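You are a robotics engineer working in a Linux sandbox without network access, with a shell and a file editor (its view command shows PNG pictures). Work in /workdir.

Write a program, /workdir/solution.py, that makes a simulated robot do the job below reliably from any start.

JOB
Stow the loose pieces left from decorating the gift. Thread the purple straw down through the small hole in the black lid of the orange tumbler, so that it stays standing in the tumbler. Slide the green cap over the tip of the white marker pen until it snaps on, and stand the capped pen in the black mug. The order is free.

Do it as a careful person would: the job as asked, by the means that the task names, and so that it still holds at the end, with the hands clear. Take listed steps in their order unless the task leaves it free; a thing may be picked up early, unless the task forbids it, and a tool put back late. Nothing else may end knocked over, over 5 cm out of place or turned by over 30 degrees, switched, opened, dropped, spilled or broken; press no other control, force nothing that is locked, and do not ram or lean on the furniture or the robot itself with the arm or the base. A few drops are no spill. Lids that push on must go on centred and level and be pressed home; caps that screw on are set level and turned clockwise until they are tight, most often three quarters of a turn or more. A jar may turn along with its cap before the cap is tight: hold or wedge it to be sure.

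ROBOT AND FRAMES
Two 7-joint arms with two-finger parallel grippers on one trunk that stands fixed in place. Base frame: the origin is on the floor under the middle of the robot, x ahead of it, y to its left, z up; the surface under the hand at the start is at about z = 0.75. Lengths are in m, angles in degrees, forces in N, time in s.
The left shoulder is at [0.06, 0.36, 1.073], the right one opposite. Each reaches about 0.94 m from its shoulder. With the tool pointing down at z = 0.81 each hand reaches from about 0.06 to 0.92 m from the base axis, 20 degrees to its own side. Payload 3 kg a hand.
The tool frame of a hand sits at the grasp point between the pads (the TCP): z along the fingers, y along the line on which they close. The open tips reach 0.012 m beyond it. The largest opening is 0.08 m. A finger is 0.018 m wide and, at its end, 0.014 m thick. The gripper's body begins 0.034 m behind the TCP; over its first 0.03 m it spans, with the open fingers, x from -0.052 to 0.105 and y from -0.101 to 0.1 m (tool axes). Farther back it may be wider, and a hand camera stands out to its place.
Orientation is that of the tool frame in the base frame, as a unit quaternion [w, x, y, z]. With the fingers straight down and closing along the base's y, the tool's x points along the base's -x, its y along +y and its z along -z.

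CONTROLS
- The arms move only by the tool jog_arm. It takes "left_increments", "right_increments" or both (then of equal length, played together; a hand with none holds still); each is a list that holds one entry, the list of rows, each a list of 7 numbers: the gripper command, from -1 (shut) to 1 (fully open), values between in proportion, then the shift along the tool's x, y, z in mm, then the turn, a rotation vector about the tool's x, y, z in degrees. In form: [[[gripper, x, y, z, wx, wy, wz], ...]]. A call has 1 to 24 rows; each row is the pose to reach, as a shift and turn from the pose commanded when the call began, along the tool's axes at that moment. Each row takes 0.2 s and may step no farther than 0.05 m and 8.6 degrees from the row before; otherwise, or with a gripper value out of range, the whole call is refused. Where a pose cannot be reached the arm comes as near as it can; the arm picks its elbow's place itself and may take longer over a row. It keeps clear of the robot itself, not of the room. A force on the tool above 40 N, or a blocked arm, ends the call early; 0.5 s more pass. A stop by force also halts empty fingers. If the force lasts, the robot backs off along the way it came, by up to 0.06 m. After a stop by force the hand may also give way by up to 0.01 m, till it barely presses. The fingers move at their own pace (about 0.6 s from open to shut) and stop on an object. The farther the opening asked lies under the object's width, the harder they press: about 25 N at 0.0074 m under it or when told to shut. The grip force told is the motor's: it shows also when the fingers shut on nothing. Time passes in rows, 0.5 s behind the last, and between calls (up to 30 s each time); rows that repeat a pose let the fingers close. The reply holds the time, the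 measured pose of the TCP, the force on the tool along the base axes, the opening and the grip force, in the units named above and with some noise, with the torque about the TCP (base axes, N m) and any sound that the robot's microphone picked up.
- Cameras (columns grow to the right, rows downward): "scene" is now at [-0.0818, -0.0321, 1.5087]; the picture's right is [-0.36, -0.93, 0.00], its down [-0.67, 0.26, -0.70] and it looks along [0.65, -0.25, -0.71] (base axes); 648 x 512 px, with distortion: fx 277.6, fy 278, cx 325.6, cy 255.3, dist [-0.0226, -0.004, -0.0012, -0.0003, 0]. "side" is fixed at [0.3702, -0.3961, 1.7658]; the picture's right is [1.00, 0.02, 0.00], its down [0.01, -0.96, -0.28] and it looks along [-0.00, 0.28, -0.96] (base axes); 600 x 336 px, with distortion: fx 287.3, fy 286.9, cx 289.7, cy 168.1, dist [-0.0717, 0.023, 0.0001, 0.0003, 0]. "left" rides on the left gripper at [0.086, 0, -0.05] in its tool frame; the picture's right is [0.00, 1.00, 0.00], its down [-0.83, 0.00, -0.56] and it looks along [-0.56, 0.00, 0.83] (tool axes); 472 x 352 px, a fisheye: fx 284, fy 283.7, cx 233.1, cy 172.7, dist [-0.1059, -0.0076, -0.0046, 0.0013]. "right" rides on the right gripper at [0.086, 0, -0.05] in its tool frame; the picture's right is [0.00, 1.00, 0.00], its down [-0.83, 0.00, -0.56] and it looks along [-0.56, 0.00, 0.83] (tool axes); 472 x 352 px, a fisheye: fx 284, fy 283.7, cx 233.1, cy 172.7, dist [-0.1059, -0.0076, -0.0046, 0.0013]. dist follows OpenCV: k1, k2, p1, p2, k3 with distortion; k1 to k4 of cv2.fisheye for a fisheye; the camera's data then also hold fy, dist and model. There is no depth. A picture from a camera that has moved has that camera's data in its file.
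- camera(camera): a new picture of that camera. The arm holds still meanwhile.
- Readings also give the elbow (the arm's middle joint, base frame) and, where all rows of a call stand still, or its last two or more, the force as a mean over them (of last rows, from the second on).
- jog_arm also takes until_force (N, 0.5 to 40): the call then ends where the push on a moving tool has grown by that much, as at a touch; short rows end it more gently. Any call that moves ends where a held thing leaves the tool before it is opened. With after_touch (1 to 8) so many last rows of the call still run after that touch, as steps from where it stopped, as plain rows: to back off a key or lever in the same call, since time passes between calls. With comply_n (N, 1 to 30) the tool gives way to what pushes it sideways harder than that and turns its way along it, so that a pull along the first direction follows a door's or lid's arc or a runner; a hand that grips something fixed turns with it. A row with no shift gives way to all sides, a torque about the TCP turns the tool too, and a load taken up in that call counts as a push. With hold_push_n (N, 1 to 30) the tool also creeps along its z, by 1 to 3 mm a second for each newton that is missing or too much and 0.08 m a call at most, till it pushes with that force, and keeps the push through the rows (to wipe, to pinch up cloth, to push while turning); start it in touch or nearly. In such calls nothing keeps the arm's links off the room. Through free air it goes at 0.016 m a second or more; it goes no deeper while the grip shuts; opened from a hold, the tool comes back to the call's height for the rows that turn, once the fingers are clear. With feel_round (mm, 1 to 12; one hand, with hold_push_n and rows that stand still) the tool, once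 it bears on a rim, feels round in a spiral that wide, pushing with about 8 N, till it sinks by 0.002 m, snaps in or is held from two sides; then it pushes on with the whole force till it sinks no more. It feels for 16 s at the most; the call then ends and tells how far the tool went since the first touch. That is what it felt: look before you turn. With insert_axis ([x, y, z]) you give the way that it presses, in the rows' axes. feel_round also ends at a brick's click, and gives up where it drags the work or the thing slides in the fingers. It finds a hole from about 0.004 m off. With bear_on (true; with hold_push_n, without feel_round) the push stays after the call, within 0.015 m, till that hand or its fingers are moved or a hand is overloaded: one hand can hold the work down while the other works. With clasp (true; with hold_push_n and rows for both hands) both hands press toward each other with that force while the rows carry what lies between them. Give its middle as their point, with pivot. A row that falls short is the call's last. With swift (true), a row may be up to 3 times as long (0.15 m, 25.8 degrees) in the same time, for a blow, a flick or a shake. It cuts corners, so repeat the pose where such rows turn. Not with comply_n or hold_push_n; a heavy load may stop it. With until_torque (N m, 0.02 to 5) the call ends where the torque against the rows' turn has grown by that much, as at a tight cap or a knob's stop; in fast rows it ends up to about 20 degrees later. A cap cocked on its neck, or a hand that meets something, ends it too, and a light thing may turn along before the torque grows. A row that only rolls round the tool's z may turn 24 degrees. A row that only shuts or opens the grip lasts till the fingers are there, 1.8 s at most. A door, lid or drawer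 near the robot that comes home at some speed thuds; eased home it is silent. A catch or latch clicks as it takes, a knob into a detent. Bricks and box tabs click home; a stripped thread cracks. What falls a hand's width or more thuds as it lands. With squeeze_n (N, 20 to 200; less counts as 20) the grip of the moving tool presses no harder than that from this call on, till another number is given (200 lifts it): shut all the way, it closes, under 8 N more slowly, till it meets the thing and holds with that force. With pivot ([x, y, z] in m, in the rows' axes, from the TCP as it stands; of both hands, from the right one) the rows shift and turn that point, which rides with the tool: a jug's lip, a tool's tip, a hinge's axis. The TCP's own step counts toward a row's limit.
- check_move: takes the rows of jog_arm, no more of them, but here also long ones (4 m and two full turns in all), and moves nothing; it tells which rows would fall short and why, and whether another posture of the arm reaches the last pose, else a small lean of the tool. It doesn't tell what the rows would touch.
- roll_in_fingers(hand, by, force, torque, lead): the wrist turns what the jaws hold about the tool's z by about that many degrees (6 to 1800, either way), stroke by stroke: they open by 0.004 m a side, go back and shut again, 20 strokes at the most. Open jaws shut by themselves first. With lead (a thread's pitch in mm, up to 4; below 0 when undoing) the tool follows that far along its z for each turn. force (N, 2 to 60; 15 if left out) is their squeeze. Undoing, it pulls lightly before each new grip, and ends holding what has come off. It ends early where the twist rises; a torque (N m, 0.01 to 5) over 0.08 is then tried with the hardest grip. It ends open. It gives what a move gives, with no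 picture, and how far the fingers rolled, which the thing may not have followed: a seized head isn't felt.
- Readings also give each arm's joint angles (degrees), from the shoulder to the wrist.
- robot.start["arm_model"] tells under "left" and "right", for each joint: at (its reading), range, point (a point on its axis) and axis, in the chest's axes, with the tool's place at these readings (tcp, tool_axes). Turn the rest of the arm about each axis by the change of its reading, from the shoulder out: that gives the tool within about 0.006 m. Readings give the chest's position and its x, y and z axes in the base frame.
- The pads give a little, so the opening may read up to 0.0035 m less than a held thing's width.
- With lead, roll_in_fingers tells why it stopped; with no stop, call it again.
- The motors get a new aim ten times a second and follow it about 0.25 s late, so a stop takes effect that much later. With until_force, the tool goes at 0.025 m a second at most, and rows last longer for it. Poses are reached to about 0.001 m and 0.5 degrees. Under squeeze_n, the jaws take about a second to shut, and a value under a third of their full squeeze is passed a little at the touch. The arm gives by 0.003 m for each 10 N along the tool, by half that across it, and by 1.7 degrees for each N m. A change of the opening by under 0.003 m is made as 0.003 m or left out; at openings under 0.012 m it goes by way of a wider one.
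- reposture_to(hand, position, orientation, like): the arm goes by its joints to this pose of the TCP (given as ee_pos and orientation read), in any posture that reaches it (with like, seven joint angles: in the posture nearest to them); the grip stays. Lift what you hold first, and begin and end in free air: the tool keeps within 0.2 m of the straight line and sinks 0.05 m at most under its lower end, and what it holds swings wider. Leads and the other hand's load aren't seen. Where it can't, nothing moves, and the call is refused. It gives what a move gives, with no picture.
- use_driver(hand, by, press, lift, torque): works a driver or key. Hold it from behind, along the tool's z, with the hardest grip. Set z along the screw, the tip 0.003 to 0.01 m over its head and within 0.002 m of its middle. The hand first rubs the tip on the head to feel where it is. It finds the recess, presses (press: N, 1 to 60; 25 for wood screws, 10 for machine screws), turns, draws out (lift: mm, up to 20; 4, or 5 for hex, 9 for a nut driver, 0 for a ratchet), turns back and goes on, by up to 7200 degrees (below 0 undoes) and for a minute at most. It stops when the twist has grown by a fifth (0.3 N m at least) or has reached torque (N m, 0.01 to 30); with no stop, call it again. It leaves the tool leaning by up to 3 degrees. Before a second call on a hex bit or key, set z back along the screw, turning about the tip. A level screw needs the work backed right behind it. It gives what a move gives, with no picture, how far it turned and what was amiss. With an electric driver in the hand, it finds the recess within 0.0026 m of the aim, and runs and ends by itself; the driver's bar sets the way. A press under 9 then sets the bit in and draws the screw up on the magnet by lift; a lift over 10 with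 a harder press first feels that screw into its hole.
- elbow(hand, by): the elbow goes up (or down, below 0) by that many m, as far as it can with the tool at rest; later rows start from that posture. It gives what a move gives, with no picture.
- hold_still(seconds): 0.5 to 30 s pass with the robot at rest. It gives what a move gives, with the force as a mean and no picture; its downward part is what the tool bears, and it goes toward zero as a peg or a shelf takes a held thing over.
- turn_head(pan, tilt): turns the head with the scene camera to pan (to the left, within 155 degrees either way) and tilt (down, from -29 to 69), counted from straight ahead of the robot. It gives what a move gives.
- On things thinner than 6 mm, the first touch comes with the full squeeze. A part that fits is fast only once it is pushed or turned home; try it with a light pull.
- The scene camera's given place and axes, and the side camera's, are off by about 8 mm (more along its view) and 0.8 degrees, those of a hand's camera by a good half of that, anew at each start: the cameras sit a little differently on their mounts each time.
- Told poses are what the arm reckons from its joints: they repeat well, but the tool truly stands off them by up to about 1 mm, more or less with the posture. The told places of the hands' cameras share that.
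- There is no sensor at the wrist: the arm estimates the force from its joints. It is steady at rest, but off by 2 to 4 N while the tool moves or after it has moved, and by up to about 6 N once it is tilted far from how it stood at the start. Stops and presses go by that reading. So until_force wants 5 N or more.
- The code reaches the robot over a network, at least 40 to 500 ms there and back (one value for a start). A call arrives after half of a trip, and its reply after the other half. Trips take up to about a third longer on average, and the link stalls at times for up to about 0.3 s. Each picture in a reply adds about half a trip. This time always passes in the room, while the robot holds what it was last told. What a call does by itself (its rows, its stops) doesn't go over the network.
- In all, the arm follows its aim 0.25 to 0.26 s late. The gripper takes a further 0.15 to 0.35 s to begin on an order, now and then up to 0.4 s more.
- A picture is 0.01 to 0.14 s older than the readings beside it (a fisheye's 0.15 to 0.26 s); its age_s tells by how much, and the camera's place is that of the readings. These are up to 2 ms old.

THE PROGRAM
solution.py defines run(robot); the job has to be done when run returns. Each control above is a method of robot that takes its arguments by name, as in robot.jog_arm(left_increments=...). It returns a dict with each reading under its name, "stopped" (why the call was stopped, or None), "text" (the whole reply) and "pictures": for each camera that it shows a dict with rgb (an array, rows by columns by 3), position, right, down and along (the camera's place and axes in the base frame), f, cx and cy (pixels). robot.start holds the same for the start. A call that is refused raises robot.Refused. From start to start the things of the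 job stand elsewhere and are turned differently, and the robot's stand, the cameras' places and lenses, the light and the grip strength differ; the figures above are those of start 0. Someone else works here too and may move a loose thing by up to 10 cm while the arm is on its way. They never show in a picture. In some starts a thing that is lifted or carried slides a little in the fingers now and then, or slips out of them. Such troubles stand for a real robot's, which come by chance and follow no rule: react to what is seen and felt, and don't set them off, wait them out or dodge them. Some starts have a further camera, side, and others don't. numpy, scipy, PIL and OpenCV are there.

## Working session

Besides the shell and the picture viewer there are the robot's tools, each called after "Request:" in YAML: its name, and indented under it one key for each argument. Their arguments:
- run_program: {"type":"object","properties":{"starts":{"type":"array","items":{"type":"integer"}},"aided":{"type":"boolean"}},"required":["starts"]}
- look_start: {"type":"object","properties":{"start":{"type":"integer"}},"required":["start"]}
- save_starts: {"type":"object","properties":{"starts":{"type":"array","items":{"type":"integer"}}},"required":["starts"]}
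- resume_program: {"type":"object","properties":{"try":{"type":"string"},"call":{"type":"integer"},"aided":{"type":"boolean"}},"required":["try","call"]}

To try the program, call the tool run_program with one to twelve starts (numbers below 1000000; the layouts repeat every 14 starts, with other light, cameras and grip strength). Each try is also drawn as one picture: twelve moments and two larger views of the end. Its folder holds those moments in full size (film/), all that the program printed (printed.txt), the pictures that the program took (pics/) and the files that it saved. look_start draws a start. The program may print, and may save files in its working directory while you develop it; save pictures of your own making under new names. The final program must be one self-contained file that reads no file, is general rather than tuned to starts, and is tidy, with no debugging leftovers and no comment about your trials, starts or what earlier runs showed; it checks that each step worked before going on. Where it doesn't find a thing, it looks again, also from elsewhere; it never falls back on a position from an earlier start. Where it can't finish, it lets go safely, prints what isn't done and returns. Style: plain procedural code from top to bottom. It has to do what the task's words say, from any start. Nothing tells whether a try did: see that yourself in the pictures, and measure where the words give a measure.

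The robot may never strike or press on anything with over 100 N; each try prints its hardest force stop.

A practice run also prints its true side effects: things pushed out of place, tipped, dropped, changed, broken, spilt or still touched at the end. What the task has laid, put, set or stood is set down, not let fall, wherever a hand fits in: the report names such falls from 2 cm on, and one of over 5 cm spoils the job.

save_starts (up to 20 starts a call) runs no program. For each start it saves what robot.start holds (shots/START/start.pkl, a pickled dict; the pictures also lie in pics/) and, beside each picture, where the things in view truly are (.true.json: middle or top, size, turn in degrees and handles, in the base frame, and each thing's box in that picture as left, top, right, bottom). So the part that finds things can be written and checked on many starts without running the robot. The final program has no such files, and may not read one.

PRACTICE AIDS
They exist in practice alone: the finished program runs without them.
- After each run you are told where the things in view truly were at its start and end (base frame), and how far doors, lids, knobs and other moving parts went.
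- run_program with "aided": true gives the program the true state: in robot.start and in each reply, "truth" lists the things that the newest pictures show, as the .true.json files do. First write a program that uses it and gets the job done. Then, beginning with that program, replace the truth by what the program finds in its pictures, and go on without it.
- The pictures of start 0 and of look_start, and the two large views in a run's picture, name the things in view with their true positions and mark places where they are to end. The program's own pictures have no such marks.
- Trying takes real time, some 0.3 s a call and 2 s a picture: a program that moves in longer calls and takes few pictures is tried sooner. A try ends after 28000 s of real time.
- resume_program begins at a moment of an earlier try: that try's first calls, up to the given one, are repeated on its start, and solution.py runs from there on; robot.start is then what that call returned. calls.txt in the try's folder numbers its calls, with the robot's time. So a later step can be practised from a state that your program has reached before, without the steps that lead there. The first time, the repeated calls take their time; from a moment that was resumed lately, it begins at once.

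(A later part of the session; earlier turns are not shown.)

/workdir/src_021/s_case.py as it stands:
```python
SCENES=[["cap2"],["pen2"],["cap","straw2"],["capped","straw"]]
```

Request:
run_program:
  starts: [9112,9813,61234,88001,140028,271828,314159,424242,555555,690001,808080,999983]

```text
start 9112: the program ran to its end; ended at 215 s after 127 calls; force stops 0; side effects: none; picture: runs/032_start9112/film.png
truly, at the start (base frame, m): straw middle [0.413, -0.474, 0.754], turned 89.0 degrees; straw hole top [0.45, -0.1, 0.754], turned -100.0 degrees; marker pen middle [0.399, 0.129, 0.758], turned 1.0 degrees; mug top [0.568, 0.169, 0.757], turned -76.0 degrees; mug middle [0.572, 0.152, 0.797], turned -76.0 degrees; candy corn plush toy middle [0.753, 0.142, 0.894]; marker cap middle [0.417, 0.16, 0.773], turned -90.0 degrees; black bath bomb box middle [0.748, 0.102, 0.804], turned -79.0 degrees; tumbler lid middle [0.45, -0.1, 0.92], turned -90.0 degrees; wooden gift tag middle [0.59, 0.325, 0.752], turned -82.0 degrees; navy box lid middle [0.856, 0.116, 0.862], turned -78.0 degrees; wooden gift tag middle [0.67, 0.35, 0.752], turned -140.0 degrees; halloween tumbler middle [0.45, -0.1, 0.836], turned -90.0 degrees; bath bomb box flap middle [0.773, -0.022, 0.803], turned to 0.0 degrees (shut 0.0, open 150.0); navy gift box middle [0.856, 0.116, 0.816], turned -78.0 degrees; pouch of peanut butter cups middle [0.655, -0.275, 0.847], turned -112.0 degrees
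truly, at the end (base frame, m): straw middle [0.45, -0.1, 0.869], turned 162.0 degrees; straw hole top [0.45, -0.1, 0.754], turned -100.0 degrees; marker pen middle [0.568, 0.168, 0.816], turned -95.0 degrees; mug top [0.568, 0.169, 0.757], turned -76.0 degrees; wooden gift tag middle [0.59, 0.325, 0.752], turned -82.0 degrees; pouch of peanut butter cups middle [0.655, -0.275, 0.847], turned -112.0 degrees; marker cap middle [0.568, 0.168, 0.868], turned -110.0 degrees; tumbler lid middle [0.45, -0.1, 0.92], turned -90.0 degrees; wooden gift tag middle [0.67, 0.35, 0.752], turned -140.0 degrees; mug middle [0.572, 0.152, 0.797], turned -76.0 degrees; halloween tumbler middle [0.45, -0.1, 0.836], turned -90.0 degrees; boo basket middle [0.715, 0.61, 0.846], turned -87.0 degrees; wrapped peanut butter cup middle [0.664, -0.646, 0.762], turned 70.0 degrees; pouch of crispy chocolates middle [0.8, -0.365, 0.845], turned -102.0 degrees; candy jar lid middle [0.8, -0.55, 0.862], turned -90.0 degrees; wrapped peanut butter cup middle [0.648, -0.687, 0.762], turned 110.0 degrees
truly, parts that move: bath bomb box flap turns from 0 (shut) to 150 (open) degrees: 0 at the start, 0 to 0 on the way, 0 at the end

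start 9813: the program ran to its end; ended at 255 s after 141 calls; force stops 0; side effects: none; picture: runs/032_start9813/film.png
truly, at the start (base frame, m): straw middle [0.428, -0.413, 0.754], turned 9.0 degrees; straw hole top [0.4, -0.05, 0.754], turned -100.0 degrees; marker pen middle [0.349, 0.179, 0.758], turned 1.0 degrees; mug top [0.506, 0.269, 0.757], turned -66.0 degrees; pouch of peanut butter cups middle [0.605, -0.225, 0.847], turned -112.0 degrees; candy corn plush toy middle [0.703, 0.192, 0.894]; pouch of crispy chocolates middle [0.75, -0.315, 0.845], turned -102.0 degrees; mug middle [0.513, 0.253, 0.797], turned -66.0 degrees; tumbler lid middle [0.4, -0.05, 0.92], turned -90.0 degrees; black bath bomb box middle [0.698, 0.152, 0.804], turned -79.0 degrees; navy box lid middle [0.806, 0.166, 0.862], turned -78.0 degrees; candy jar lid middle [0.75, -0.5, 0.862], turned -90.0 degrees; wooden gift tag middle [0.54, 0.375, 0.752], turned -82.0 degrees; halloween tumbler middle [0.4, -0.05, 0.836], turned -90.0 degrees; wooden gift tag middle [0.62, 0.4, 0.752], turned -140.0 degrees; candy jar middle [0.75, -0.5, 0.807], turned -90.0 degrees
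truly, at the end (base frame, m): straw middle [0.399, -0.049, 0.869], turned 92.0 degrees; straw hole top [0.4, -0.05, 0.754], turned -100.0 degrees; marker pen middle [0.506, 0.268, 0.816], turned -142.0 degrees; marker cap middle [0.506, 0.268, 0.868], turned -160.0 degrees; mug middle [0.513, 0.253, 0.797], turned -65.0 degrees; wooden gift tag middle [0.54, 0.375, 0.752], turned -82.0 degrees; pouch of peanut butter cups middle [0.605, -0.225, 0.847], turned -112.0 degrees; wooden gift tag middle [0.62, 0.4, 0.752], turned -140.0 degrees; wrapped peanut butter cup middle [0.614, -0.596, 0.762], turned 70.0 degrees; wrapped peanut butter cup middle [0.598, -0.637, 0.762], turned 110.0 degrees; candy bowl middle [0.63, -0.625, 0.781], turned -90.0 degrees; candy jar lid middle [0.75, -0.5, 0.862], turned -90.0 degrees; tumbler lid middle [0.4, -0.05, 0.92], turned -90.0 degrees; wrapped peanut butter cup middle [0.653, -0.599, 0.762], turned 30.0 degrees; wrapped peanut butter cup middle [0.633, -0.629, 0.762], turned -90.0 degrees; pouch of crispy chocolates middle [0.75, -0.315, 0.845], turned -102.0 degrees
truly, parts that move: bath bomb box flap turns from 0 (shut) to 150 (open) degrees: 0 at the start, 0 to 0 on the way, 0 at the end

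start 61234: the program ran to its end; ended at 209 s after 122 calls; force stops 0; side effects: none; picture: runs/032_start61234/film.png
truly, at the start (base frame, m): straw middle [0.413, -0.474, 0.754], turned 89.0 degrees; straw hole top [0.45, -0.1, 0.754], turned -100.0 degrees; marker pen middle [0.399, 0.129, 0.758], turned 1.0 degrees; mug top [0.568, 0.169, 0.757], turned -76.0 degrees; tumbler lid middle [0.45, -0.1, 0.92], turned -90.0 degrees; mug middle [0.572, 0.152, 0.797], turned -76.0 degrees; marker cap middle [0.417, 0.16, 0.773], turned -90.0 degrees; halloween tumbler middle [0.45, -0.1, 0.836], turned -90.0 degrees; pouch of peanut butter cups middle [0.655, -0.275, 0.847], turned -112.0 degrees; candy corn plush toy middle [0.753, 0.142, 0.894]; black bath bomb box middle [0.748, 0.102, 0.804], turned -79.0 degrees; bath bomb box flap middle [0.773, -0.022, 0.803], turned to 0.0 degrees (shut 0.0, open 150.0); wooden gift tag middle [0.59, 0.325, 0.752], turned -82.0 degrees; pouch of crispy chocolates middle [0.8, -0.365, 0.845], turned -102.0 degrees; navy box lid middle [0.856, 0.116, 0.862], turned -78.0 degrees; candy jar lid middle [0.8, -0.55, 0.862], turned -90.0 degrees
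truly, at the end (base frame, m): straw middle [0.449, -0.1, 0.869], turned 8.0 degrees; straw hole top [0.45, -0.1, 0.754], turned -100.0 degrees; marker pen middle [0.569, 0.168, 0.816], turned -71.0 degrees; mug top [0.568, 0.169, 0.757], turned -76.0 degrees; wooden gift tag middle [0.59, 0.325, 0.752], turned -82.0 degrees; pouch of peanut butter cups middle [0.655, -0.275, 0.847], turned -112.0 degrees; marker cap middle [0.569, 0.168, 0.868], turned -120.0 degrees; tumbler lid middle [0.45, -0.1, 0.92], turned -90.0 degrees; wooden gift tag middle [0.67, 0.35, 0.752], turned -140.0 degrees; mug middle [0.572, 0.152, 0.797], turned -76.0 degrees; halloween tumbler middle [0.45, -0.1, 0.836], turned -90.0 degrees; boo basket middle [0.715, 0.61, 0.846], turned -87.0 degrees; wrapped peanut butter cup middle [0.664, -0.646, 0.762], turned 70.0 degrees; pouch of crispy chocolates middle [0.8, -0.365, 0.845], turned -102.0 degrees; candy jar lid middle [0.8, -0.55, 0.862], turned -90.0 degrees; wrapped peanut butter cup middle [0.648, -0.687, 0.762], turned 110.0 degrees
truly, parts that move: bath bomb box flap turns from 0 (shut) to 150 (open) degrees: 0 at the start, 0 to 0 on the way, 0 at the end

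start 88001: the program ran to its end; ended at 203 s after 118 calls; force stops 0; side effects: none; picture: runs/032_start88001/film.png
truly, at the start (base frame, m): straw middle [0.421, -0.449, 0.754], turned -177.0 degrees; straw hole top [0.45, -0.05, 0.754], turned -100.0 degrees; marker pen middle [0.399, 0.179, 0.758], turned 1.0 degrees; mug top [0.542, 0.132, 0.757], turned -88.0 degrees; mug middle [0.543, 0.114, 0.797], turned -88.0 degrees; pouch of peanut butter cups middle [0.655, -0.225, 0.847], turned -112.0 degrees; tumbler lid middle [0.45, -0.05, 0.92], turned -90.0 degrees; marker cap middle [0.417, 0.21, 0.773], turned -90.0 degrees; candy corn plush toy middle [0.753, 0.192, 0.894]; pouch of crispy chocolates middle [0.8, -0.315, 0.845], turned -102.0 degrees; halloween tumbler middle [0.45, -0.05, 0.836], turned -90.0 degrees; candy jar lid middle [0.8, -0.5, 0.862], turned -90.0 degrees; black bath bomb box middle [0.748, 0.152, 0.804], turned -79.0 degrees; wooden gift tag middle [0.59, 0.375, 0.752], turned -82.0 degrees; candy jar middle [0.8, -0.5, 0.807], turned -90.0 degrees; navy box lid middle [0.856, 0.166, 0.862], turned -78.0 degrees
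truly, at the end (base frame, m): straw middle [0.45, -0.051, 0.869], turned 146.0 degrees; straw hole top [0.45, -0.05, 0.754], turned -100.0 degrees; marker pen middle [0.542, 0.132, 0.816], turned -98.0 degrees; wooden gift tag middle [0.59, 0.375, 0.752], turned -82.0 degrees; pouch of peanut butter cups middle [0.655, -0.225, 0.847], turned -112.0 degrees; wooden gift tag middle [0.67, 0.4, 0.752], turned -140.0 degrees; marker cap middle [0.542, 0.132, 0.868], turned -110.0 degrees; wrapped peanut butter cup middle [0.664, -0.596, 0.762], turned 70.0 degrees; mug middle [0.543, 0.114, 0.797], turned -88.0 degrees; wrapped peanut butter cup middle [0.648, -0.637, 0.762], turned 110.0 degrees; tumbler lid middle [0.45, -0.05, 0.92], turned -90.0 degrees; candy bowl middle [0.68, -0.625, 0.781], turned -90.0 degrees; candy jar lid middle [0.8, -0.5, 0.862], turned -90.0 degrees; wrapped peanut butter cup middle [0.702, -0.6, 0.762], turned 30.0 degrees; wrapped peanut butter cup middle [0.683, -0.629, 0.762], turned -90.0 degrees; halloween tumbler middle [0.45, -0.05, 0.836], turned -90.0 degrees
truly, parts that move: bath bomb box flap turns from 0 (shut) to 150 (open) degrees: 0 at the start, 0 to 0 on the way, 0 at the end

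start 140028: the program ran to its end; ended at 220 s after 121 calls; force stops 0; side effects: none; picture: runs/032_start140028/film.png
truly, at the start (base frame, m): straw middle [0.422, -0.481, 0.754], turned -157.0 degrees; straw hole top [0.45, -0.1, 0.754], turned -100.0 degrees; marker pen middle [0.399, 0.129, 0.758], turned 1.0 degrees; mug top [0.583, 0.191, 0.757], turned -89.0 degrees; mug middle [0.583, 0.173, 0.797], turned -89.0 degrees; pouch of peanut butter cups middle [0.655, -0.275, 0.847], turned -112.0 degrees; marker cap middle [0.417, 0.16, 0.773], turned -90.0 degrees; tumbler lid middle [0.45, -0.1, 0.92], turned -90.0 degrees; black bath bomb box middle [0.748, 0.102, 0.804], turned -79.0 degrees; candy corn plush toy middle [0.753, 0.142, 0.894]; wooden gift tag middle [0.59, 0.325, 0.752], turned -82.0 degrees; pouch of crispy chocolates middle [0.8, -0.365, 0.845], turned -102.0 degrees; halloween tumbler middle [0.45, -0.1, 0.836], turned -90.0 degrees; wooden gift tag middle [0.67, 0.35, 0.752], turned -140.0 degrees; candy jar lid middle [0.8, -0.55, 0.862], turned -90.0 degrees; navy box lid middle [0.856, 0.116, 0.862], turned -78.0 degrees
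truly, at the end (base frame, m): straw middle [0.45, -0.099, 0.869], turned -114.0 degrees; straw hole top [0.45, -0.1, 0.754], turned -100.0 degrees; marker pen middle [0.585, 0.19, 0.816], turned -94.0 degrees; mug top [0.583, 0.191, 0.757], turned -89.0 degrees; marker cap middle [0.585, 0.19, 0.868], turned 175.0 degrees; wooden gift tag middle [0.59, 0.325, 0.752], turned -82.0 degrees; pouch of peanut butter cups middle [0.655, -0.275, 0.847], turned -112.0 degrees; tumbler lid middle [0.45, -0.1, 0.92], turned -90.0 degrees; wooden gift tag middle [0.67, 0.35, 0.752], turned -140.0 degrees; mug middle [0.583, 0.173, 0.797], turned -89.0 degrees; halloween tumbler middle [0.45, -0.1, 0.836], turned -90.0 degrees; boo basket middle [0.715, 0.61, 0.846], turned -87.0 degrees; wrapped peanut butter cup middle [0.664, -0.646, 0.762], turned 70.0 degrees; pouch of crispy chocolates middle [0.8, -0.365, 0.845], turned -102.0 degrees; candy jar lid middle [0.8, -0.55, 0.862], turned -90.0 degrees; wrapped peanut butter cup middle [0.648, -0.687, 0.762], turned 110.0 degrees
truly, parts that move: bath bomb box flap turns from 0 (shut) to 150 (open) degrees: 0 at the start, 0 to 0 on the way, 0 at the end

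start 271828: the program ran to its end; ended at 323 s after 177 calls; force stops 0; side effects: none; picture: runs/032_start271828/film.png
truly, at the start (base frame, m): straw middle [0.398, -0.238, 0.754], turned 29.0 degrees; straw hole top [0.4, 0.0, 0.754], turned -100.0 degrees; marker pen middle [0.349, 0.229, 0.758], turned 1.0 degrees; mug top [0.503, 0.285, 0.757], turned -105.0 degrees; pouch of peanut butter cups middle [0.605, -0.175, 0.847], turned -112.0 degrees; mug middle [0.498, 0.268, 0.797], turned -105.0 degrees; wooden gift tag middle [0.54, 0.425, 0.752], turned -82.0 degrees; pouch of crispy chocolates middle [0.75, -0.265, 0.845], turned -102.0 degrees; candy corn plush toy middle [0.703, 0.242, 0.894]; wooden gift tag middle [0.62, 0.45, 0.752], turned -140.0 degrees; marker cap middle [0.367, 0.26, 0.773], turned -90.0 degrees; tumbler lid middle [0.4, 0.0, 0.92], turned -90.0 degrees; bath bomb box flap middle [0.723, 0.078, 0.803], turned to 0.0 degrees (shut 0.0, open 150.0); black bath bomb box middle [0.698, 0.202, 0.804], turned -79.0 degrees; halloween tumbler middle [0.4, 0.0, 0.836], turned -90.0 degrees; navy box lid middle [0.806, 0.216, 0.862], turned -78.0 degrees
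truly, at the end (base frame, m): straw middle [0.4, 0.0, 0.869], turned 116.0 degrees; straw hole top [0.4, 0.0, 0.754], turned -100.0 degrees; marker pen middle [0.505, 0.284, 0.816], turned -74.0 degrees; marker cap middle [0.505, 0.284, 0.868], turned -128.0 degrees; mug middle [0.498, 0.268, 0.797], turned -105.0 degrees; wooden gift tag middle [0.54, 0.425, 0.752], turned -82.0 degrees; wooden gift tag middle [0.62, 0.45, 0.752], turned -140.0 degrees; wrapped peanut butter cup middle [0.614, -0.546, 0.762], turned 70.0 degrees; wrapped peanut butter cup middle [0.598, -0.587, 0.762], turned 110.0 degrees; candy bowl middle [0.63, -0.575, 0.781], turned -90.0 degrees; pouch of peanut butter cups middle [0.605, -0.175, 0.847], turned -112.0 degrees; wrapped peanut butter cup middle [0.633, -0.579, 0.762], turned -90.0 degrees; wrapped peanut butter cup middle [0.653, -0.549, 0.762], turned 30.0 degrees; candy jar lid middle [0.75, -0.45, 0.862], turned -90.0 degrees; wrapped peanut butter cup middle [0.641, -0.609, 0.762], turned -50.0 degrees; wrapped peanut butter cup middle [0.665, -0.585, 0.762], turned -10.0 degrees
truly, parts that move: bath bomb box flap turns from 0 (shut) to 150 (open) degrees: 0 at the start, 0 to 0 on the way, 0 at the end
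Setback: the left hand couldn't rise (the held thing left the tool)

start 314159: the program ran to its end; ended at 235 s after 123 calls; force stops 0; side effects: none; picture: runs/032_start314159/film.png
truly, at the start (base frame, m): straw middle [0.428, -0.413, 0.754], turned 9.0 degrees; straw hole top [0.4, -0.05, 0.754], turned -100.0 degrees; marker pen middle [0.349, 0.179, 0.758], turned 1.0 degrees; mug top [0.506, 0.269, 0.757], turned -66.0 degrees; candy corn plush toy middle [0.703, 0.192, 0.894]; pouch of peanut butter cups middle [0.605, -0.225, 0.847], turned -112.0 degrees; mug middle [0.513, 0.253, 0.797], turned -66.0 degrees; black bath bomb box middle [0.698, 0.152, 0.804], turned -79.0 degrees; navy box lid middle [0.806, 0.166, 0.862], turned -78.0 degrees; tumbler lid middle [0.4, -0.05, 0.92], turned -90.0 degrees; pouch of crispy chocolates middle [0.75, -0.315, 0.845], turned -102.0 degrees; wooden gift tag middle [0.54, 0.375, 0.752], turned -82.0 degrees; navy gift box middle [0.806, 0.166, 0.816], turned -78.0 degrees; bath bomb box flap middle [0.723, 0.028, 0.803], turned to 0.0 degrees (shut 0.0, open 150.0); halloween tumbler middle [0.4, -0.05, 0.836], turned -90.0 degrees; marker cap middle [0.367, 0.21, 0.773], turned -90.0 degrees
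truly, at the end (base frame, m): straw middle [0.399, -0.05, 0.869], turned -109.0 degrees; straw hole top [0.4, -0.05, 0.754], turned -100.0 degrees; marker pen middle [0.506, 0.268, 0.816], turned -53.0 degrees; mug top [0.506, 0.269, 0.757], turned -66.0 degrees; marker cap middle [0.506, 0.268, 0.868], turned -88.0 degrees; mug middle [0.513, 0.253, 0.797], turned -66.0 degrees; wooden gift tag middle [0.54, 0.375, 0.752], turned -82.0 degrees; wooden gift tag middle [0.62, 0.4, 0.752], turned -140.0 degrees; pouch of peanut butter cups middle [0.605, -0.225, 0.847], turned -112.0 degrees; wrapped peanut butter cup middle [0.614, -0.596, 0.762], turned 70.0 degrees; wrapped peanut butter cup middle [0.598, -0.637, 0.762], turned 110.0 degrees; candy bowl middle [0.63, -0.625, 0.781], turned -90.0 degrees; candy jar lid middle [0.75, -0.5, 0.862], turned -90.0 degrees; tumbler lid middle [0.4, -0.05, 0.92], turned -90.0 degrees; wrapped peanut butter cup middle [0.652, -0.6, 0.762], turned 30.0 degrees; wrapped peanut butter cup middle [0.633, -0.629, 0.762], turned -90.0 degrees
truly, parts that move: bath bomb box flap turns from 0 (shut) to 150 (open) degrees: 0 at the start, 0 to 0 on the way, 0 at the end

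start 424242: the program ran to its end; ended at 235 s after 124 calls; force stops 0; side effects: none; picture: runs/032_start424242/film.png
truly, at the start (base frame, m): straw middle [0.422, -0.481, 0.754], turned -157.0 degrees; straw hole top [0.45, -0.1, 0.754], turned -100.0 degrees; marker pen middle [0.399, 0.129, 0.758], turned 1.0 degrees; mug top [0.583, 0.191, 0.757], turned -89.0 degrees; mug middle [0.583, 0.173, 0.797], turned -89.0 degrees; tumbler lid middle [0.45, -0.1, 0.92], turned -90.0 degrees; marker cap middle [0.417, 0.16, 0.773], turned -90.0 degrees; halloween tumbler middle [0.45, -0.1, 0.836], turned -90.0 degrees; wooden gift tag middle [0.59, 0.325, 0.752], turned -82.0 degrees; pouch of peanut butter cups middle [0.655, -0.275, 0.847], turned -112.0 degrees; black bath bomb box middle [0.748, 0.102, 0.804], turned -79.0 degrees; candy corn plush toy middle [0.753, 0.142, 0.894]; wooden gift tag middle [0.67, 0.35, 0.752], turned -140.0 degrees; bath bomb box flap middle [0.773, -0.022, 0.803], turned to 0.0 degrees (shut 0.0, open 150.0); navy box lid middle [0.856, 0.116, 0.862], turned -78.0 degrees; navy gift box middle [0.856, 0.116, 0.816], turned -78.0 degrees
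truly, at the end (base frame, m): straw middle [0.45, -0.1, 0.869], turned 167.0 degrees; straw hole top [0.45, -0.1, 0.754], turned -100.0 degrees; marker pen middle [0.584, 0.191, 0.816], turned -89.0 degrees; mug top [0.583, 0.191, 0.757], turned -89.0 degrees; marker cap middle [0.584, 0.191, 0.868], turned -110.0 degrees; wooden gift tag middle [0.59, 0.325, 0.752], turned -82.0 degrees; pouch of peanut butter cups middle [0.655, -0.275, 0.847], turned -112.0 degrees; tumbler lid middle [0.45, -0.1, 0.92], turned -90.0 degrees; wooden gift tag middle [0.67, 0.35, 0.752], turned -140.0 degrees; mug middle [0.583, 0.173, 0.797], turned -89.0 degrees; halloween tumbler middle [0.45, -0.1, 0.836], turned -90.0 degrees; boo basket middle [0.715, 0.61, 0.846], turned -87.0 degrees; wrapped peanut butter cup middle [0.664, -0.646, 0.762], turned 70.0 degrees; pouch of crispy chocolates middle [0.8, -0.365, 0.845], turned -102.0 degrees; candy jar lid middle [0.8, -0.55, 0.862], turned -90.0 degrees; wrapped peanut butter cup middle [0.648, -0.687, 0.762], turned 110.0 degrees
truly, parts that move: bath bomb box flap turns from 0 (shut) to 150 (open) degrees: 0 at the start, 0 to 0 on the way, 0 at the end

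start 555555: the program ran to its end; ended at 216 s after 120 calls; force stops 0; side effects: none; picture: runs/032_start555555/film.png
truly, at the start (base frame, m): straw middle [0.329, -0.304, 0.754], turned 166.0 degrees; straw hole top [0.4, -0.05, 0.754], turned -100.0 degrees; marker pen middle [0.349, 0.179, 0.758], turned 1.0 degrees; mug top [0.503, 0.217, 0.757], turned 156.0 degrees; mug middle [0.487, 0.224, 0.797], turned 156.0 degrees; pouch of peanut butter cups middle [0.605, -0.225, 0.847], turned -112.0 degrees; marker cap middle [0.367, 0.21, 0.773], turned -90.0 degrees; candy corn plush toy middle [0.703, 0.192, 0.894]; wooden gift tag middle [0.54, 0.375, 0.752], turned -82.0 degrees; black bath bomb box middle [0.698, 0.152, 0.804], turned -79.0 degrees; tumbler lid middle [0.4, -0.05, 0.92], turned -90.0 degrees; pouch of crispy chocolates middle [0.75, -0.315, 0.845], turned -102.0 degrees; wooden gift tag middle [0.62, 0.4, 0.752], turned -140.0 degrees; navy box lid middle [0.806, 0.166, 0.862], turned -78.0 degrees; halloween tumbler middle [0.4, -0.05, 0.836], turned -90.0 degrees; bath bomb box flap middle [0.723, 0.028, 0.803], turned to 0.0 degrees (shut 0.0, open 150.0)
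truly, at the end (base frame, m): straw middle [0.4, -0.049, 0.869], turned -152.0 degrees; straw hole top [0.4, -0.05, 0.754], turned -100.0 degrees; marker pen middle [0.501, 0.217, 0.816], turned -93.0 degrees; mug top [0.503, 0.217, 0.757], turned 156.0 degrees; marker cap middle [0.501, 0.217, 0.868], turned -110.0 degrees; wooden gift tag middle [0.54, 0.375, 0.752], turned -82.0 degrees; mug middle [0.487, 0.224, 0.797], turned 156.0 degrees; wooden gift tag middle [0.62, 0.4, 0.752], turned -140.0 degrees; pouch of peanut butter cups middle [0.605, -0.225, 0.847], turned -112.0 degrees; wrapped peanut butter cup middle [0.614, -0.596, 0.762], turned 70.0 degrees; wrapped peanut butter cup middle [0.598, -0.637, 0.762], turned 110.0 degrees; candy bowl middle [0.63, -0.625, 0.781], turned -90.0 degrees; candy jar lid middle [0.75, -0.5, 0.862], turned -90.0 degrees; tumbler lid middle [0.4, -0.05, 0.92], turned -90.0 degrees; wrapped peanut butter cup middle [0.652, -0.6, 0.762], turned 30.0 degrees; wrapped peanut butter cup middle [0.633, -0.629, 0.762], turned -90.0 degrees
truly, parts that move: bath bomb box flap turns from 0 (shut) to 150 (open) degrees: 0 at the start, 0 to 0 on the way, 0 at the end

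start 690001: the program ran to its end; ended at 213 s after 120 calls; force stops 0; side effects: none; picture: runs/032_start690001/film.png
truly, at the start (base frame, m): straw middle [0.421, -0.449, 0.754], turned -177.0 degrees; straw hole top [0.45, -0.05, 0.754], turned -100.0 degrees; marker pen middle [0.399, 0.179, 0.758], turned 1.0 degrees; mug top [0.542, 0.132, 0.757], turned -88.0 degrees; pouch of peanut butter cups middle [0.655, -0.225, 0.847], turned -112.0 degrees; mug middle [0.543, 0.114, 0.797], turned -88.0 degrees; tumbler lid middle [0.45, -0.05, 0.92], turned -90.0 degrees; pouch of crispy chocolates middle [0.8, -0.315, 0.845], turned -102.0 degrees; marker cap middle [0.417, 0.21, 0.773], turned -90.0 degrees; candy corn plush toy middle [0.753, 0.192, 0.894]; black bath bomb box middle [0.748, 0.152, 0.804], turned -79.0 degrees; halloween tumbler middle [0.45, -0.05, 0.836], turned -90.0 degrees; candy jar lid middle [0.8, -0.5, 0.862], turned -90.0 degrees; bath bomb box flap middle [0.773, 0.028, 0.803], turned to 0.0 degrees (shut 0.0, open 150.0); navy box lid middle [0.856, 0.166, 0.862], turned -78.0 degrees; wooden gift tag middle [0.59, 0.375, 0.752], turned -82.0 degrees
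truly, at the end (base frame, m): straw middle [0.449, -0.049, 0.869], turned -115.0 degrees; straw hole top [0.45, -0.05, 0.754], turned -100.0 degrees; marker pen middle [0.541, 0.133, 0.816], turned 1.0 degrees; wooden gift tag middle [0.59, 0.375, 0.752], turned -82.0 degrees; pouch of peanut butter cups middle [0.655, -0.225, 0.847], turned -112.0 degrees; wooden gift tag middle [0.67, 0.4, 0.752], turned -140.0 degrees; marker cap middle [0.541, 0.133, 0.868], turned -20.0 degrees; wrapped peanut butter cup middle [0.664, -0.596, 0.762], turned 70.0 degrees; mug middle [0.543, 0.114, 0.797], turned -88.0 degrees; wrapped peanut butter cup middle [0.648, -0.637, 0.762], turned 110.0 degrees; candy bowl middle [0.68, -0.625, 0.781], turned -90.0 degrees; tumbler lid middle [0.45, -0.05, 0.92], turned -90.0 degrees; candy jar lid middle [0.8, -0.5, 0.862], turned -90.0 degrees; wrapped peanut butter cup middle [0.702, -0.6, 0.762], turned 30.0 degrees; wrapped peanut butter cup middle [0.683, -0.629, 0.762], turned -90.0 degrees; pouch of crispy chocolates middle [0.8, -0.315, 0.845], turned -102.0 degrees
truly, parts that move: bath bomb box flap turns from 0 (shut) to 150 (open) degrees: 0 at the start, 0 to 0 on the way, 0 at the end

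start 808080: the program ran to its end; ended at 1210 s after 719 calls; force stops 0; side effects: marker/cap on the floor; picture: runs/032_start808080/film.png
truly, at the start (base frame, m): straw middle [0.422, -0.481, 0.754], turned -157.0 degrees; straw hole top [0.45, -0.1, 0.754], turned -100.0 degrees; marker pen middle [0.399, 0.129, 0.758], turned 1.0 degrees; mug top [0.583, 0.191, 0.757], turned -89.0 degrees; candy corn plush toy middle [0.753, 0.142, 0.894]; tumbler lid middle [0.45, -0.1, 0.92], turned -90.0 degrees; pouch of peanut butter cups middle [0.655, -0.275, 0.847], turned -112.0 degrees; mug middle [0.583, 0.173, 0.797], turned -89.0 degrees; halloween tumbler middle [0.45, -0.1, 0.836], turned -90.0 degrees; black bath bomb box middle [0.748, 0.102, 0.804], turned -79.0 degrees; navy box lid middle [0.856, 0.116, 0.862], turned -78.0 degrees; wooden gift tag middle [0.59, 0.325, 0.752], turned -82.0 degrees; wooden gift tag middle [0.67, 0.35, 0.752], turned -140.0 degrees; marker cap middle [0.417, 0.16, 0.773], turned -90.0 degrees; navy gift box middle [0.856, 0.116, 0.816], turned -78.0 degrees; pouch of crispy chocolates middle [0.8, -0.365, 0.845], turned -102.0 degrees
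truly, at the end (base frame, m): straw middle [0.45, -0.101, 0.869], turned 81.0 degrees; straw hole top [0.45, -0.1, 0.754], turned -100.0 degrees; marker pen middle [0.427, 0.043, 0.758], turned -6.0 degrees; mug top [0.583, 0.191, 0.757], turned -89.0 degrees; wooden gift tag middle [0.59, 0.325, 0.752], turned -82.0 degrees; pouch of peanut butter cups middle [0.655, -0.275, 0.847], turned -112.0 degrees; tumbler lid middle [0.45, -0.1, 0.92], turned -90.0 degrees; wooden gift tag middle [0.67, 0.35, 0.752], turned -140.0 degrees; mug middle [0.583, 0.173, 0.797], turned -89.0 degrees; halloween tumbler middle [0.45, -0.1, 0.836], turned -90.0 degrees; boo basket middle [0.715, 0.61, 0.846], turned -87.0 degrees; pouch of crispy chocolates middle [0.8, -0.365, 0.845], turned -102.0 degrees; candy jar lid middle [0.8, -0.55, 0.862], turned -90.0 degrees; wrapped peanut butter cup middle [0.648, -0.687, 0.762], turned 110.0 degrees; candy bowl middle [0.68, -0.675, 0.781], turned -90.0 degrees; wrapped peanut butter cup middle [0.703, -0.649, 0.762], turned 30.0 degrees
truly, parts that move: bath bomb box flap turns from 0 (shut) to 150 (open) degrees: 0 at the start, 0 to 0 on the way, 0 at the end
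Setback: the right hand didn't get through (the held thing left the tool)
Setback: the left hand didn't get through (the held thing left the tool)
Setback: the cap is nowhere to be seen
Setback: the cap is nowhere to be seen
Setback: the cap is nowhere to be seen
Setback: the cap is nowhere to be seen
Setback: the cap is nowhere to be seen
Setback: the cap is nowhere to be seen
Setback: the cap is nowhere to be seen
Setback: the cap is nowhere to be seen
Setback: the cap is nowhere to be seen
Setback: the cap is nowhere to be seen
Not done: the capped pen is not in the mug

start 999983: the program ran to its end; ended at 294 s after 149 calls; force stops 0; side effects: none; picture: runs/032_start999983/film.png
truly, at the start (base frame, m): straw middle [0.354, -0.248, 0.754], turned -107.0 degrees; straw hole top [0.45, -0.05, 0.754], turned -100.0 degrees; marker pen middle [0.399, 0.179, 0.758], turned 1.0 degrees; mug top [0.535, 0.243, 0.757], turned 70.0 degrees; tumbler lid middle [0.45, -0.05, 0.92], turned -90.0 degrees; mug middle [0.541, 0.26, 0.797], turned 70.0 degrees; marker cap middle [0.417, 0.21, 0.773], turned -90.0 degrees; wooden gift tag middle [0.59, 0.375, 0.752], turned -82.0 degrees; halloween tumbler middle [0.45, -0.05, 0.836], turned -90.0 degrees; wooden gift tag middle [0.67, 0.4, 0.752], turned -140.0 degrees; pouch of peanut butter cups middle [0.655, -0.225, 0.847], turned -112.0 degrees; black bath bomb box middle [0.748, 0.152, 0.804], turned -79.0 degrees; candy corn plush toy middle [0.753, 0.192, 0.894]; navy box lid middle [0.856, 0.166, 0.862], turned -78.0 degrees; bath bomb box flap middle [0.773, 0.028, 0.803], turned to 0.0 degrees (shut 0.0, open 150.0); navy gift box middle [0.856, 0.166, 0.816], turned -78.0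 degrees
truly, at the end (base frame, m): straw middle [0.451, -0.05, 0.869], turned -58.0 degrees; straw hole top [0.45, -0.05, 0.754], turned -100.0 degrees; marker pen middle [0.536, 0.242, 0.816], turned -125.0 degrees; mug top [0.535, 0.243, 0.757], turned 70.0 degrees; marker cap middle [0.536, 0.242, 0.868], turned 173.0 degrees; mug middle [0.541, 0.26, 0.797], turned 70.0 degrees; wooden gift tag middle [0.59, 0.375, 0.752], turned -82.0 degrees; pouch of peanut butter cups middle [0.655, -0.225, 0.847], turned -112.0 degrees; wooden gift tag middle [0.67, 0.4, 0.752], turned -140.0 degrees; wrapped peanut butter cup middle [0.664, -0.596, 0.762], turned 70.0 degrees; wrapped peanut butter cup middle [0.648, -0.637, 0.762], turned 110.0 degrees; candy bowl middle [0.68, -0.625, 0.781], turned -90.0 degrees; tumbler lid middle [0.45, -0.05, 0.92], turned -90.0 degrees; candy jar lid middle [0.8, -0.5, 0.862], turned -90.0 degrees; wrapped peanut butter cup middle [0.702, -0.6, 0.762], turned 30.0 degrees; wrapped peanut butter cup middle [0.683, -0.629, 0.762], turned -90.0 degrees
truly, parts that move: bath bomb box flap turns from 0 (shut) to 150 (open) degrees: 0 at the start, 0 to 0 on the way, 0 at the end
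```

```bash
cd /workdir; cmp solution.py final_031.py && echo same; sed -n 15,110p runs/032_start808080/calls.txt | awk '{printf "%s:%s:%s ", $1,$2,substr($4,1,3)}'; echo; ls runs/032_start808080/pics/*.png | head -40 | xargs -n1 basename | tr '\n' ' '; ls runs/032_start808080/film
```

```text
same
15:23.7:cam 16:24.3:che 17:25.9:jog 18:27.8:jog 19:27.9:cam 20:29.1:jog 21:33.0:jog 22:34.6:jog 23:37.3:jog 24:39.5:jog 25:43.2:jog 26:43.3:cam 27:44.6:che 28:48.6:jog 29:50.7:jog 30:50.8:cam 31:52.1:jog 32:55.9:jog 33:57.6:jog 34:60.4:jog 35:62.5:jog 36:64.1:hol 37:65.8:jog 38:67.2:jog 39:68.7:jog 40:69.9:jog 41:73.6:jog 42:76.1:rep 43:77.9:jog 44:78.0:cam 45:80.0:jog 46:80.1:cam 47:82.3:jog 48:84.0:hol 49:85.6:jog 50:87.5:jog 51:89.7:jog 52:91.5:jog 53:91.7:cam 54:93.7:jog 55:93.8:cam 56:96.3:jog 57:96.5:cam 58:99.3:jog 59:99.5:cam 60:105.9:jog 61:107.6:jog 62:107.7:cam 63:110.2:jog 64:114.2:jog 65:114.3:cam 66:118.7:jog 67:120.7:jog 68:120.8:cam 69:123.3:jog 70:126.5:jog 71:126.6:cam 72:128.6:jog 73:128.7:cam 74:132.2:jog 75:133.7:jog 76:133.8:cam 77:136.7:jog 78:136.9:cam 79:139.2:jog 80:142.4:jog 81:142.6:cam 82:146.0:jog 83:147.6:jog 84:147.8:cam 85:149.6:jog 86:151.5:jog 87:151.6:cam 88:154.0:jog 89:156.6:jog 90:156.8:cam 91:160.6:jog 92:160.8:cam 93:163.1:jog 94:165.0:jog 95:165.1:cam 96:167.4:jog 97:170.1:jog 98:170.2:cam 99:173.4:jog 100:174.8:jog 101:175.0:cam 102:176.8:jog 103:177.0:cam 104:179.6:jog 105:179.8:cam 106:181.6:jog 107:181.8:cam 108:183.6:hol 109:185.0:jog 110:186.5:jog 
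000_left.png 000_right.png 000_scene.png 000_side.png 002_left.png 005_right.png 007_left.png 009_right.png 012_left.png 014_right.png 018_left.png 023_left.png 032_right.png 038_right.png 056_left.png 058_right.png 067_left.png 070_right.png 072_left.png 075_right.png 079_right.png 083_left.png 087_right.png 090_left.png 093_left.png 096_right.png 099_right.png 102_left.png 106_right.png 109_left.png 113_right.png 115_right.png 119_left.png 122_right.png 126_left.png 128_left.png 130_left.png 132_left.png 140_left.png 143_right.png 00_0s.png
01_40s.png
02_87s.png
03_129s.png
04_184s.png
05_291s.png
06_402s.png
07_620s.png
08_727s.png
09_860s.png
10_1060s.png
11_1210s.png
```

View /workdir/runs/032_start808080/film.png

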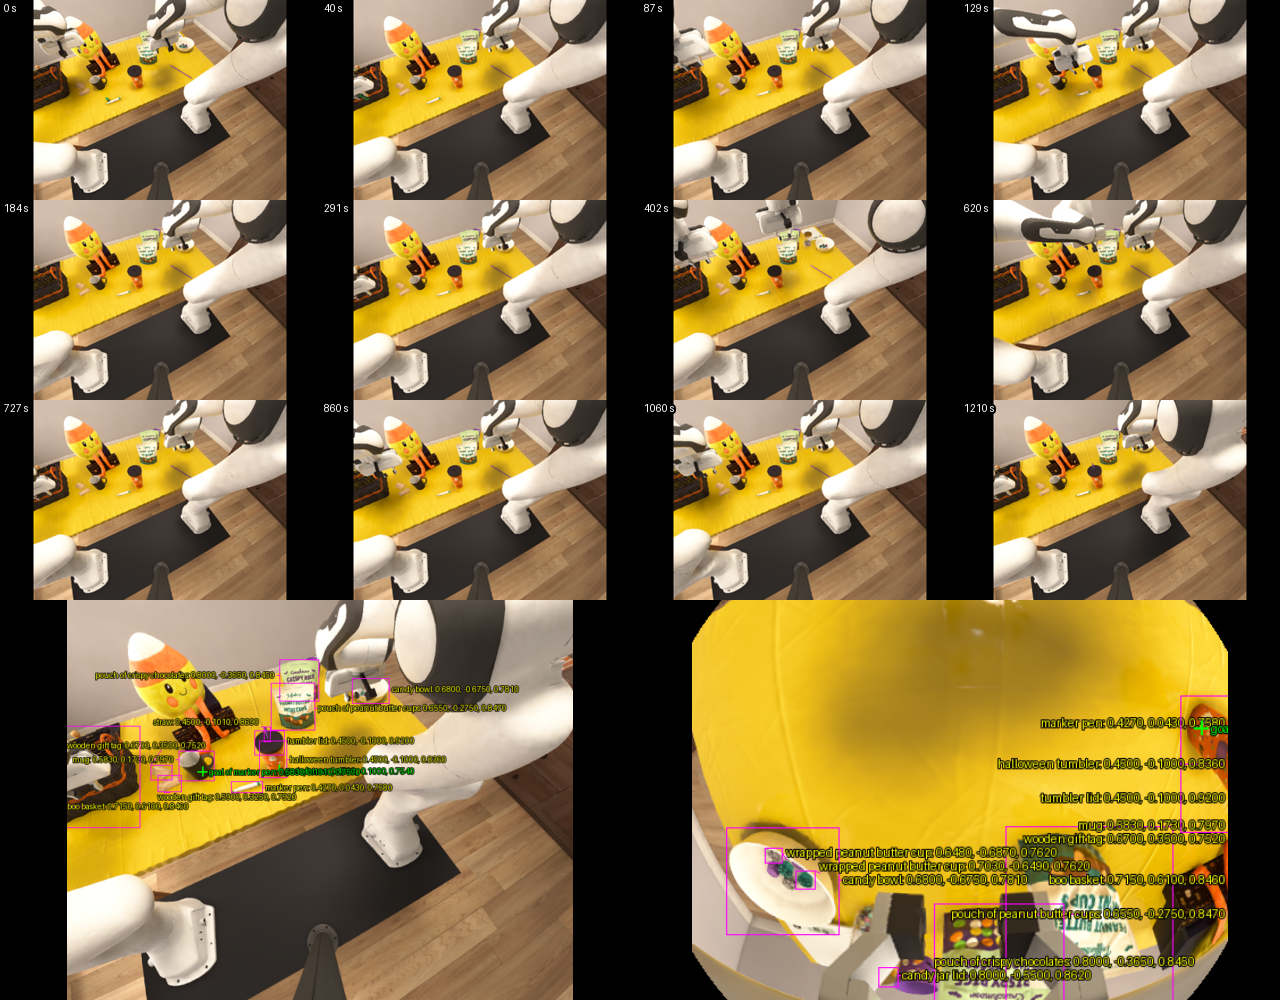

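```bash
cd /workdir && cat slips.py; python3 slips.py 2>&1 | cut -c1-220 | tail -50
```

```text
import glob,pickle,sys,numpy as np
tot=0
for f in sorted(glob.glob(f'runs/{sys.argv[1]}/calls.pkl')):
    try: calls=pickle.load(open(f,'rb'))
    except Exception as e: continue
    for h in('left','right'):
        t0=None; cmd=1; last=None
        for n,kw,r in calls:
            if h+'_finger_gap' not in r: continue
            if h+'_increments' in kw and n=='jog_arm': cmd=kw[h+'_increments'][0][-1][0]
            g=r[h+'_finger_gap']
            if cmd==-1 and g>0.003 and t0 is None: t0=r['clock']; g0=g; tot+=1
            elif t0 is not None and cmd!=-1: t0=None
            elif t0 is not None and g<0.002:
                print(f[5:-10],h,'gap',g0,'lost between',round(last-t0,1),'and',round(r['clock']-t0,1),'s at',r[h+'_ee_pos']); t0=None
            last=r['clock']
print(tot,'grasps')
Traceback (most recent call last):
  File "/workdir/slips.py", line 3, in <module>
    for f in sorted(glob.glob(f'runs/{sys.argv[1]}/calls.pkl')):
                                      ~~~~~~~~^^^
IndexError: list index out of range
```

```bash
cd /workdir && python3 pm.py 032_start808080 3 0.9 56 58 67 70 72 75 && cat src/s_drop.py src/s_case.py
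```

```text
# ---- dev: let go of things at chosen moments
_plain=_run
def _let_go(robot,hand):
    dprint("*** LET GO",hand,tool_pose(hand)[0])
    set_gap(robot,hand,0.035); set_gap(robot,hand,0)
def _hook(name,hand,before,when=lambda *a:True):
    f=globals()[name]; done=[]
    def g(robot,*a,**k):
        if before and not done and when(*a): done.append(1); _let_go(robot,hand)
        r=f(robot,*a,**k)
        if not before and not done and when(*a): done.append(1); _let_go(robot,hand)
        return r
    globals()[name]=g
def _run(robot):
    for case in SCENES[int(abs(robot.start["left_ee_pos"][0])*1e4+abs(robot.start["right_ee_pos"][1])*1e4)%len(SCENES)]:
        dprint("*** CASE",case)
        if case=="leftpen":
            w,p,used=working_grasps,passing_grasps,[]
            def W(t): return [(g[0]+50*(t["name"]=="pen" and "pen"!=state["held"].get("left",{}).get("name") and not used),*g[1:]) for g in w(t)]
            def P(t):
                if state["held"].get("left",{}).get("name")=="pen": used.append(1)
                return [(g[0]+50*(t["name"]=="pen" and g[1]=="right" and not used),*g[1:]) for g in p(t)]
            globals().update(working_grasps=W,passing_grasps=P)
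        if case=="cap": _hook("fetch","left",False,lambda h,n:n=="cap")
        if case=="cap2": _hook("hold_out","left",False)
        if case=="pen": _hook("fetch","right",False,lambda h,n:n=="pen")
        if case=="pen2": _hook("hold_out","right",False)
        if case=="capped": _hook("leave_pen_to_left_hand","left",False)
        if case=="straw": _hook("fetch","right",False,lambda h,n:n=="straw")
        if case=="straw2": _hook("hold_straw_upright","right",False)
    _plain(robot)
SCENES=[["cap2"],["cap2"],["pen2"],["capped","straw"]]
```

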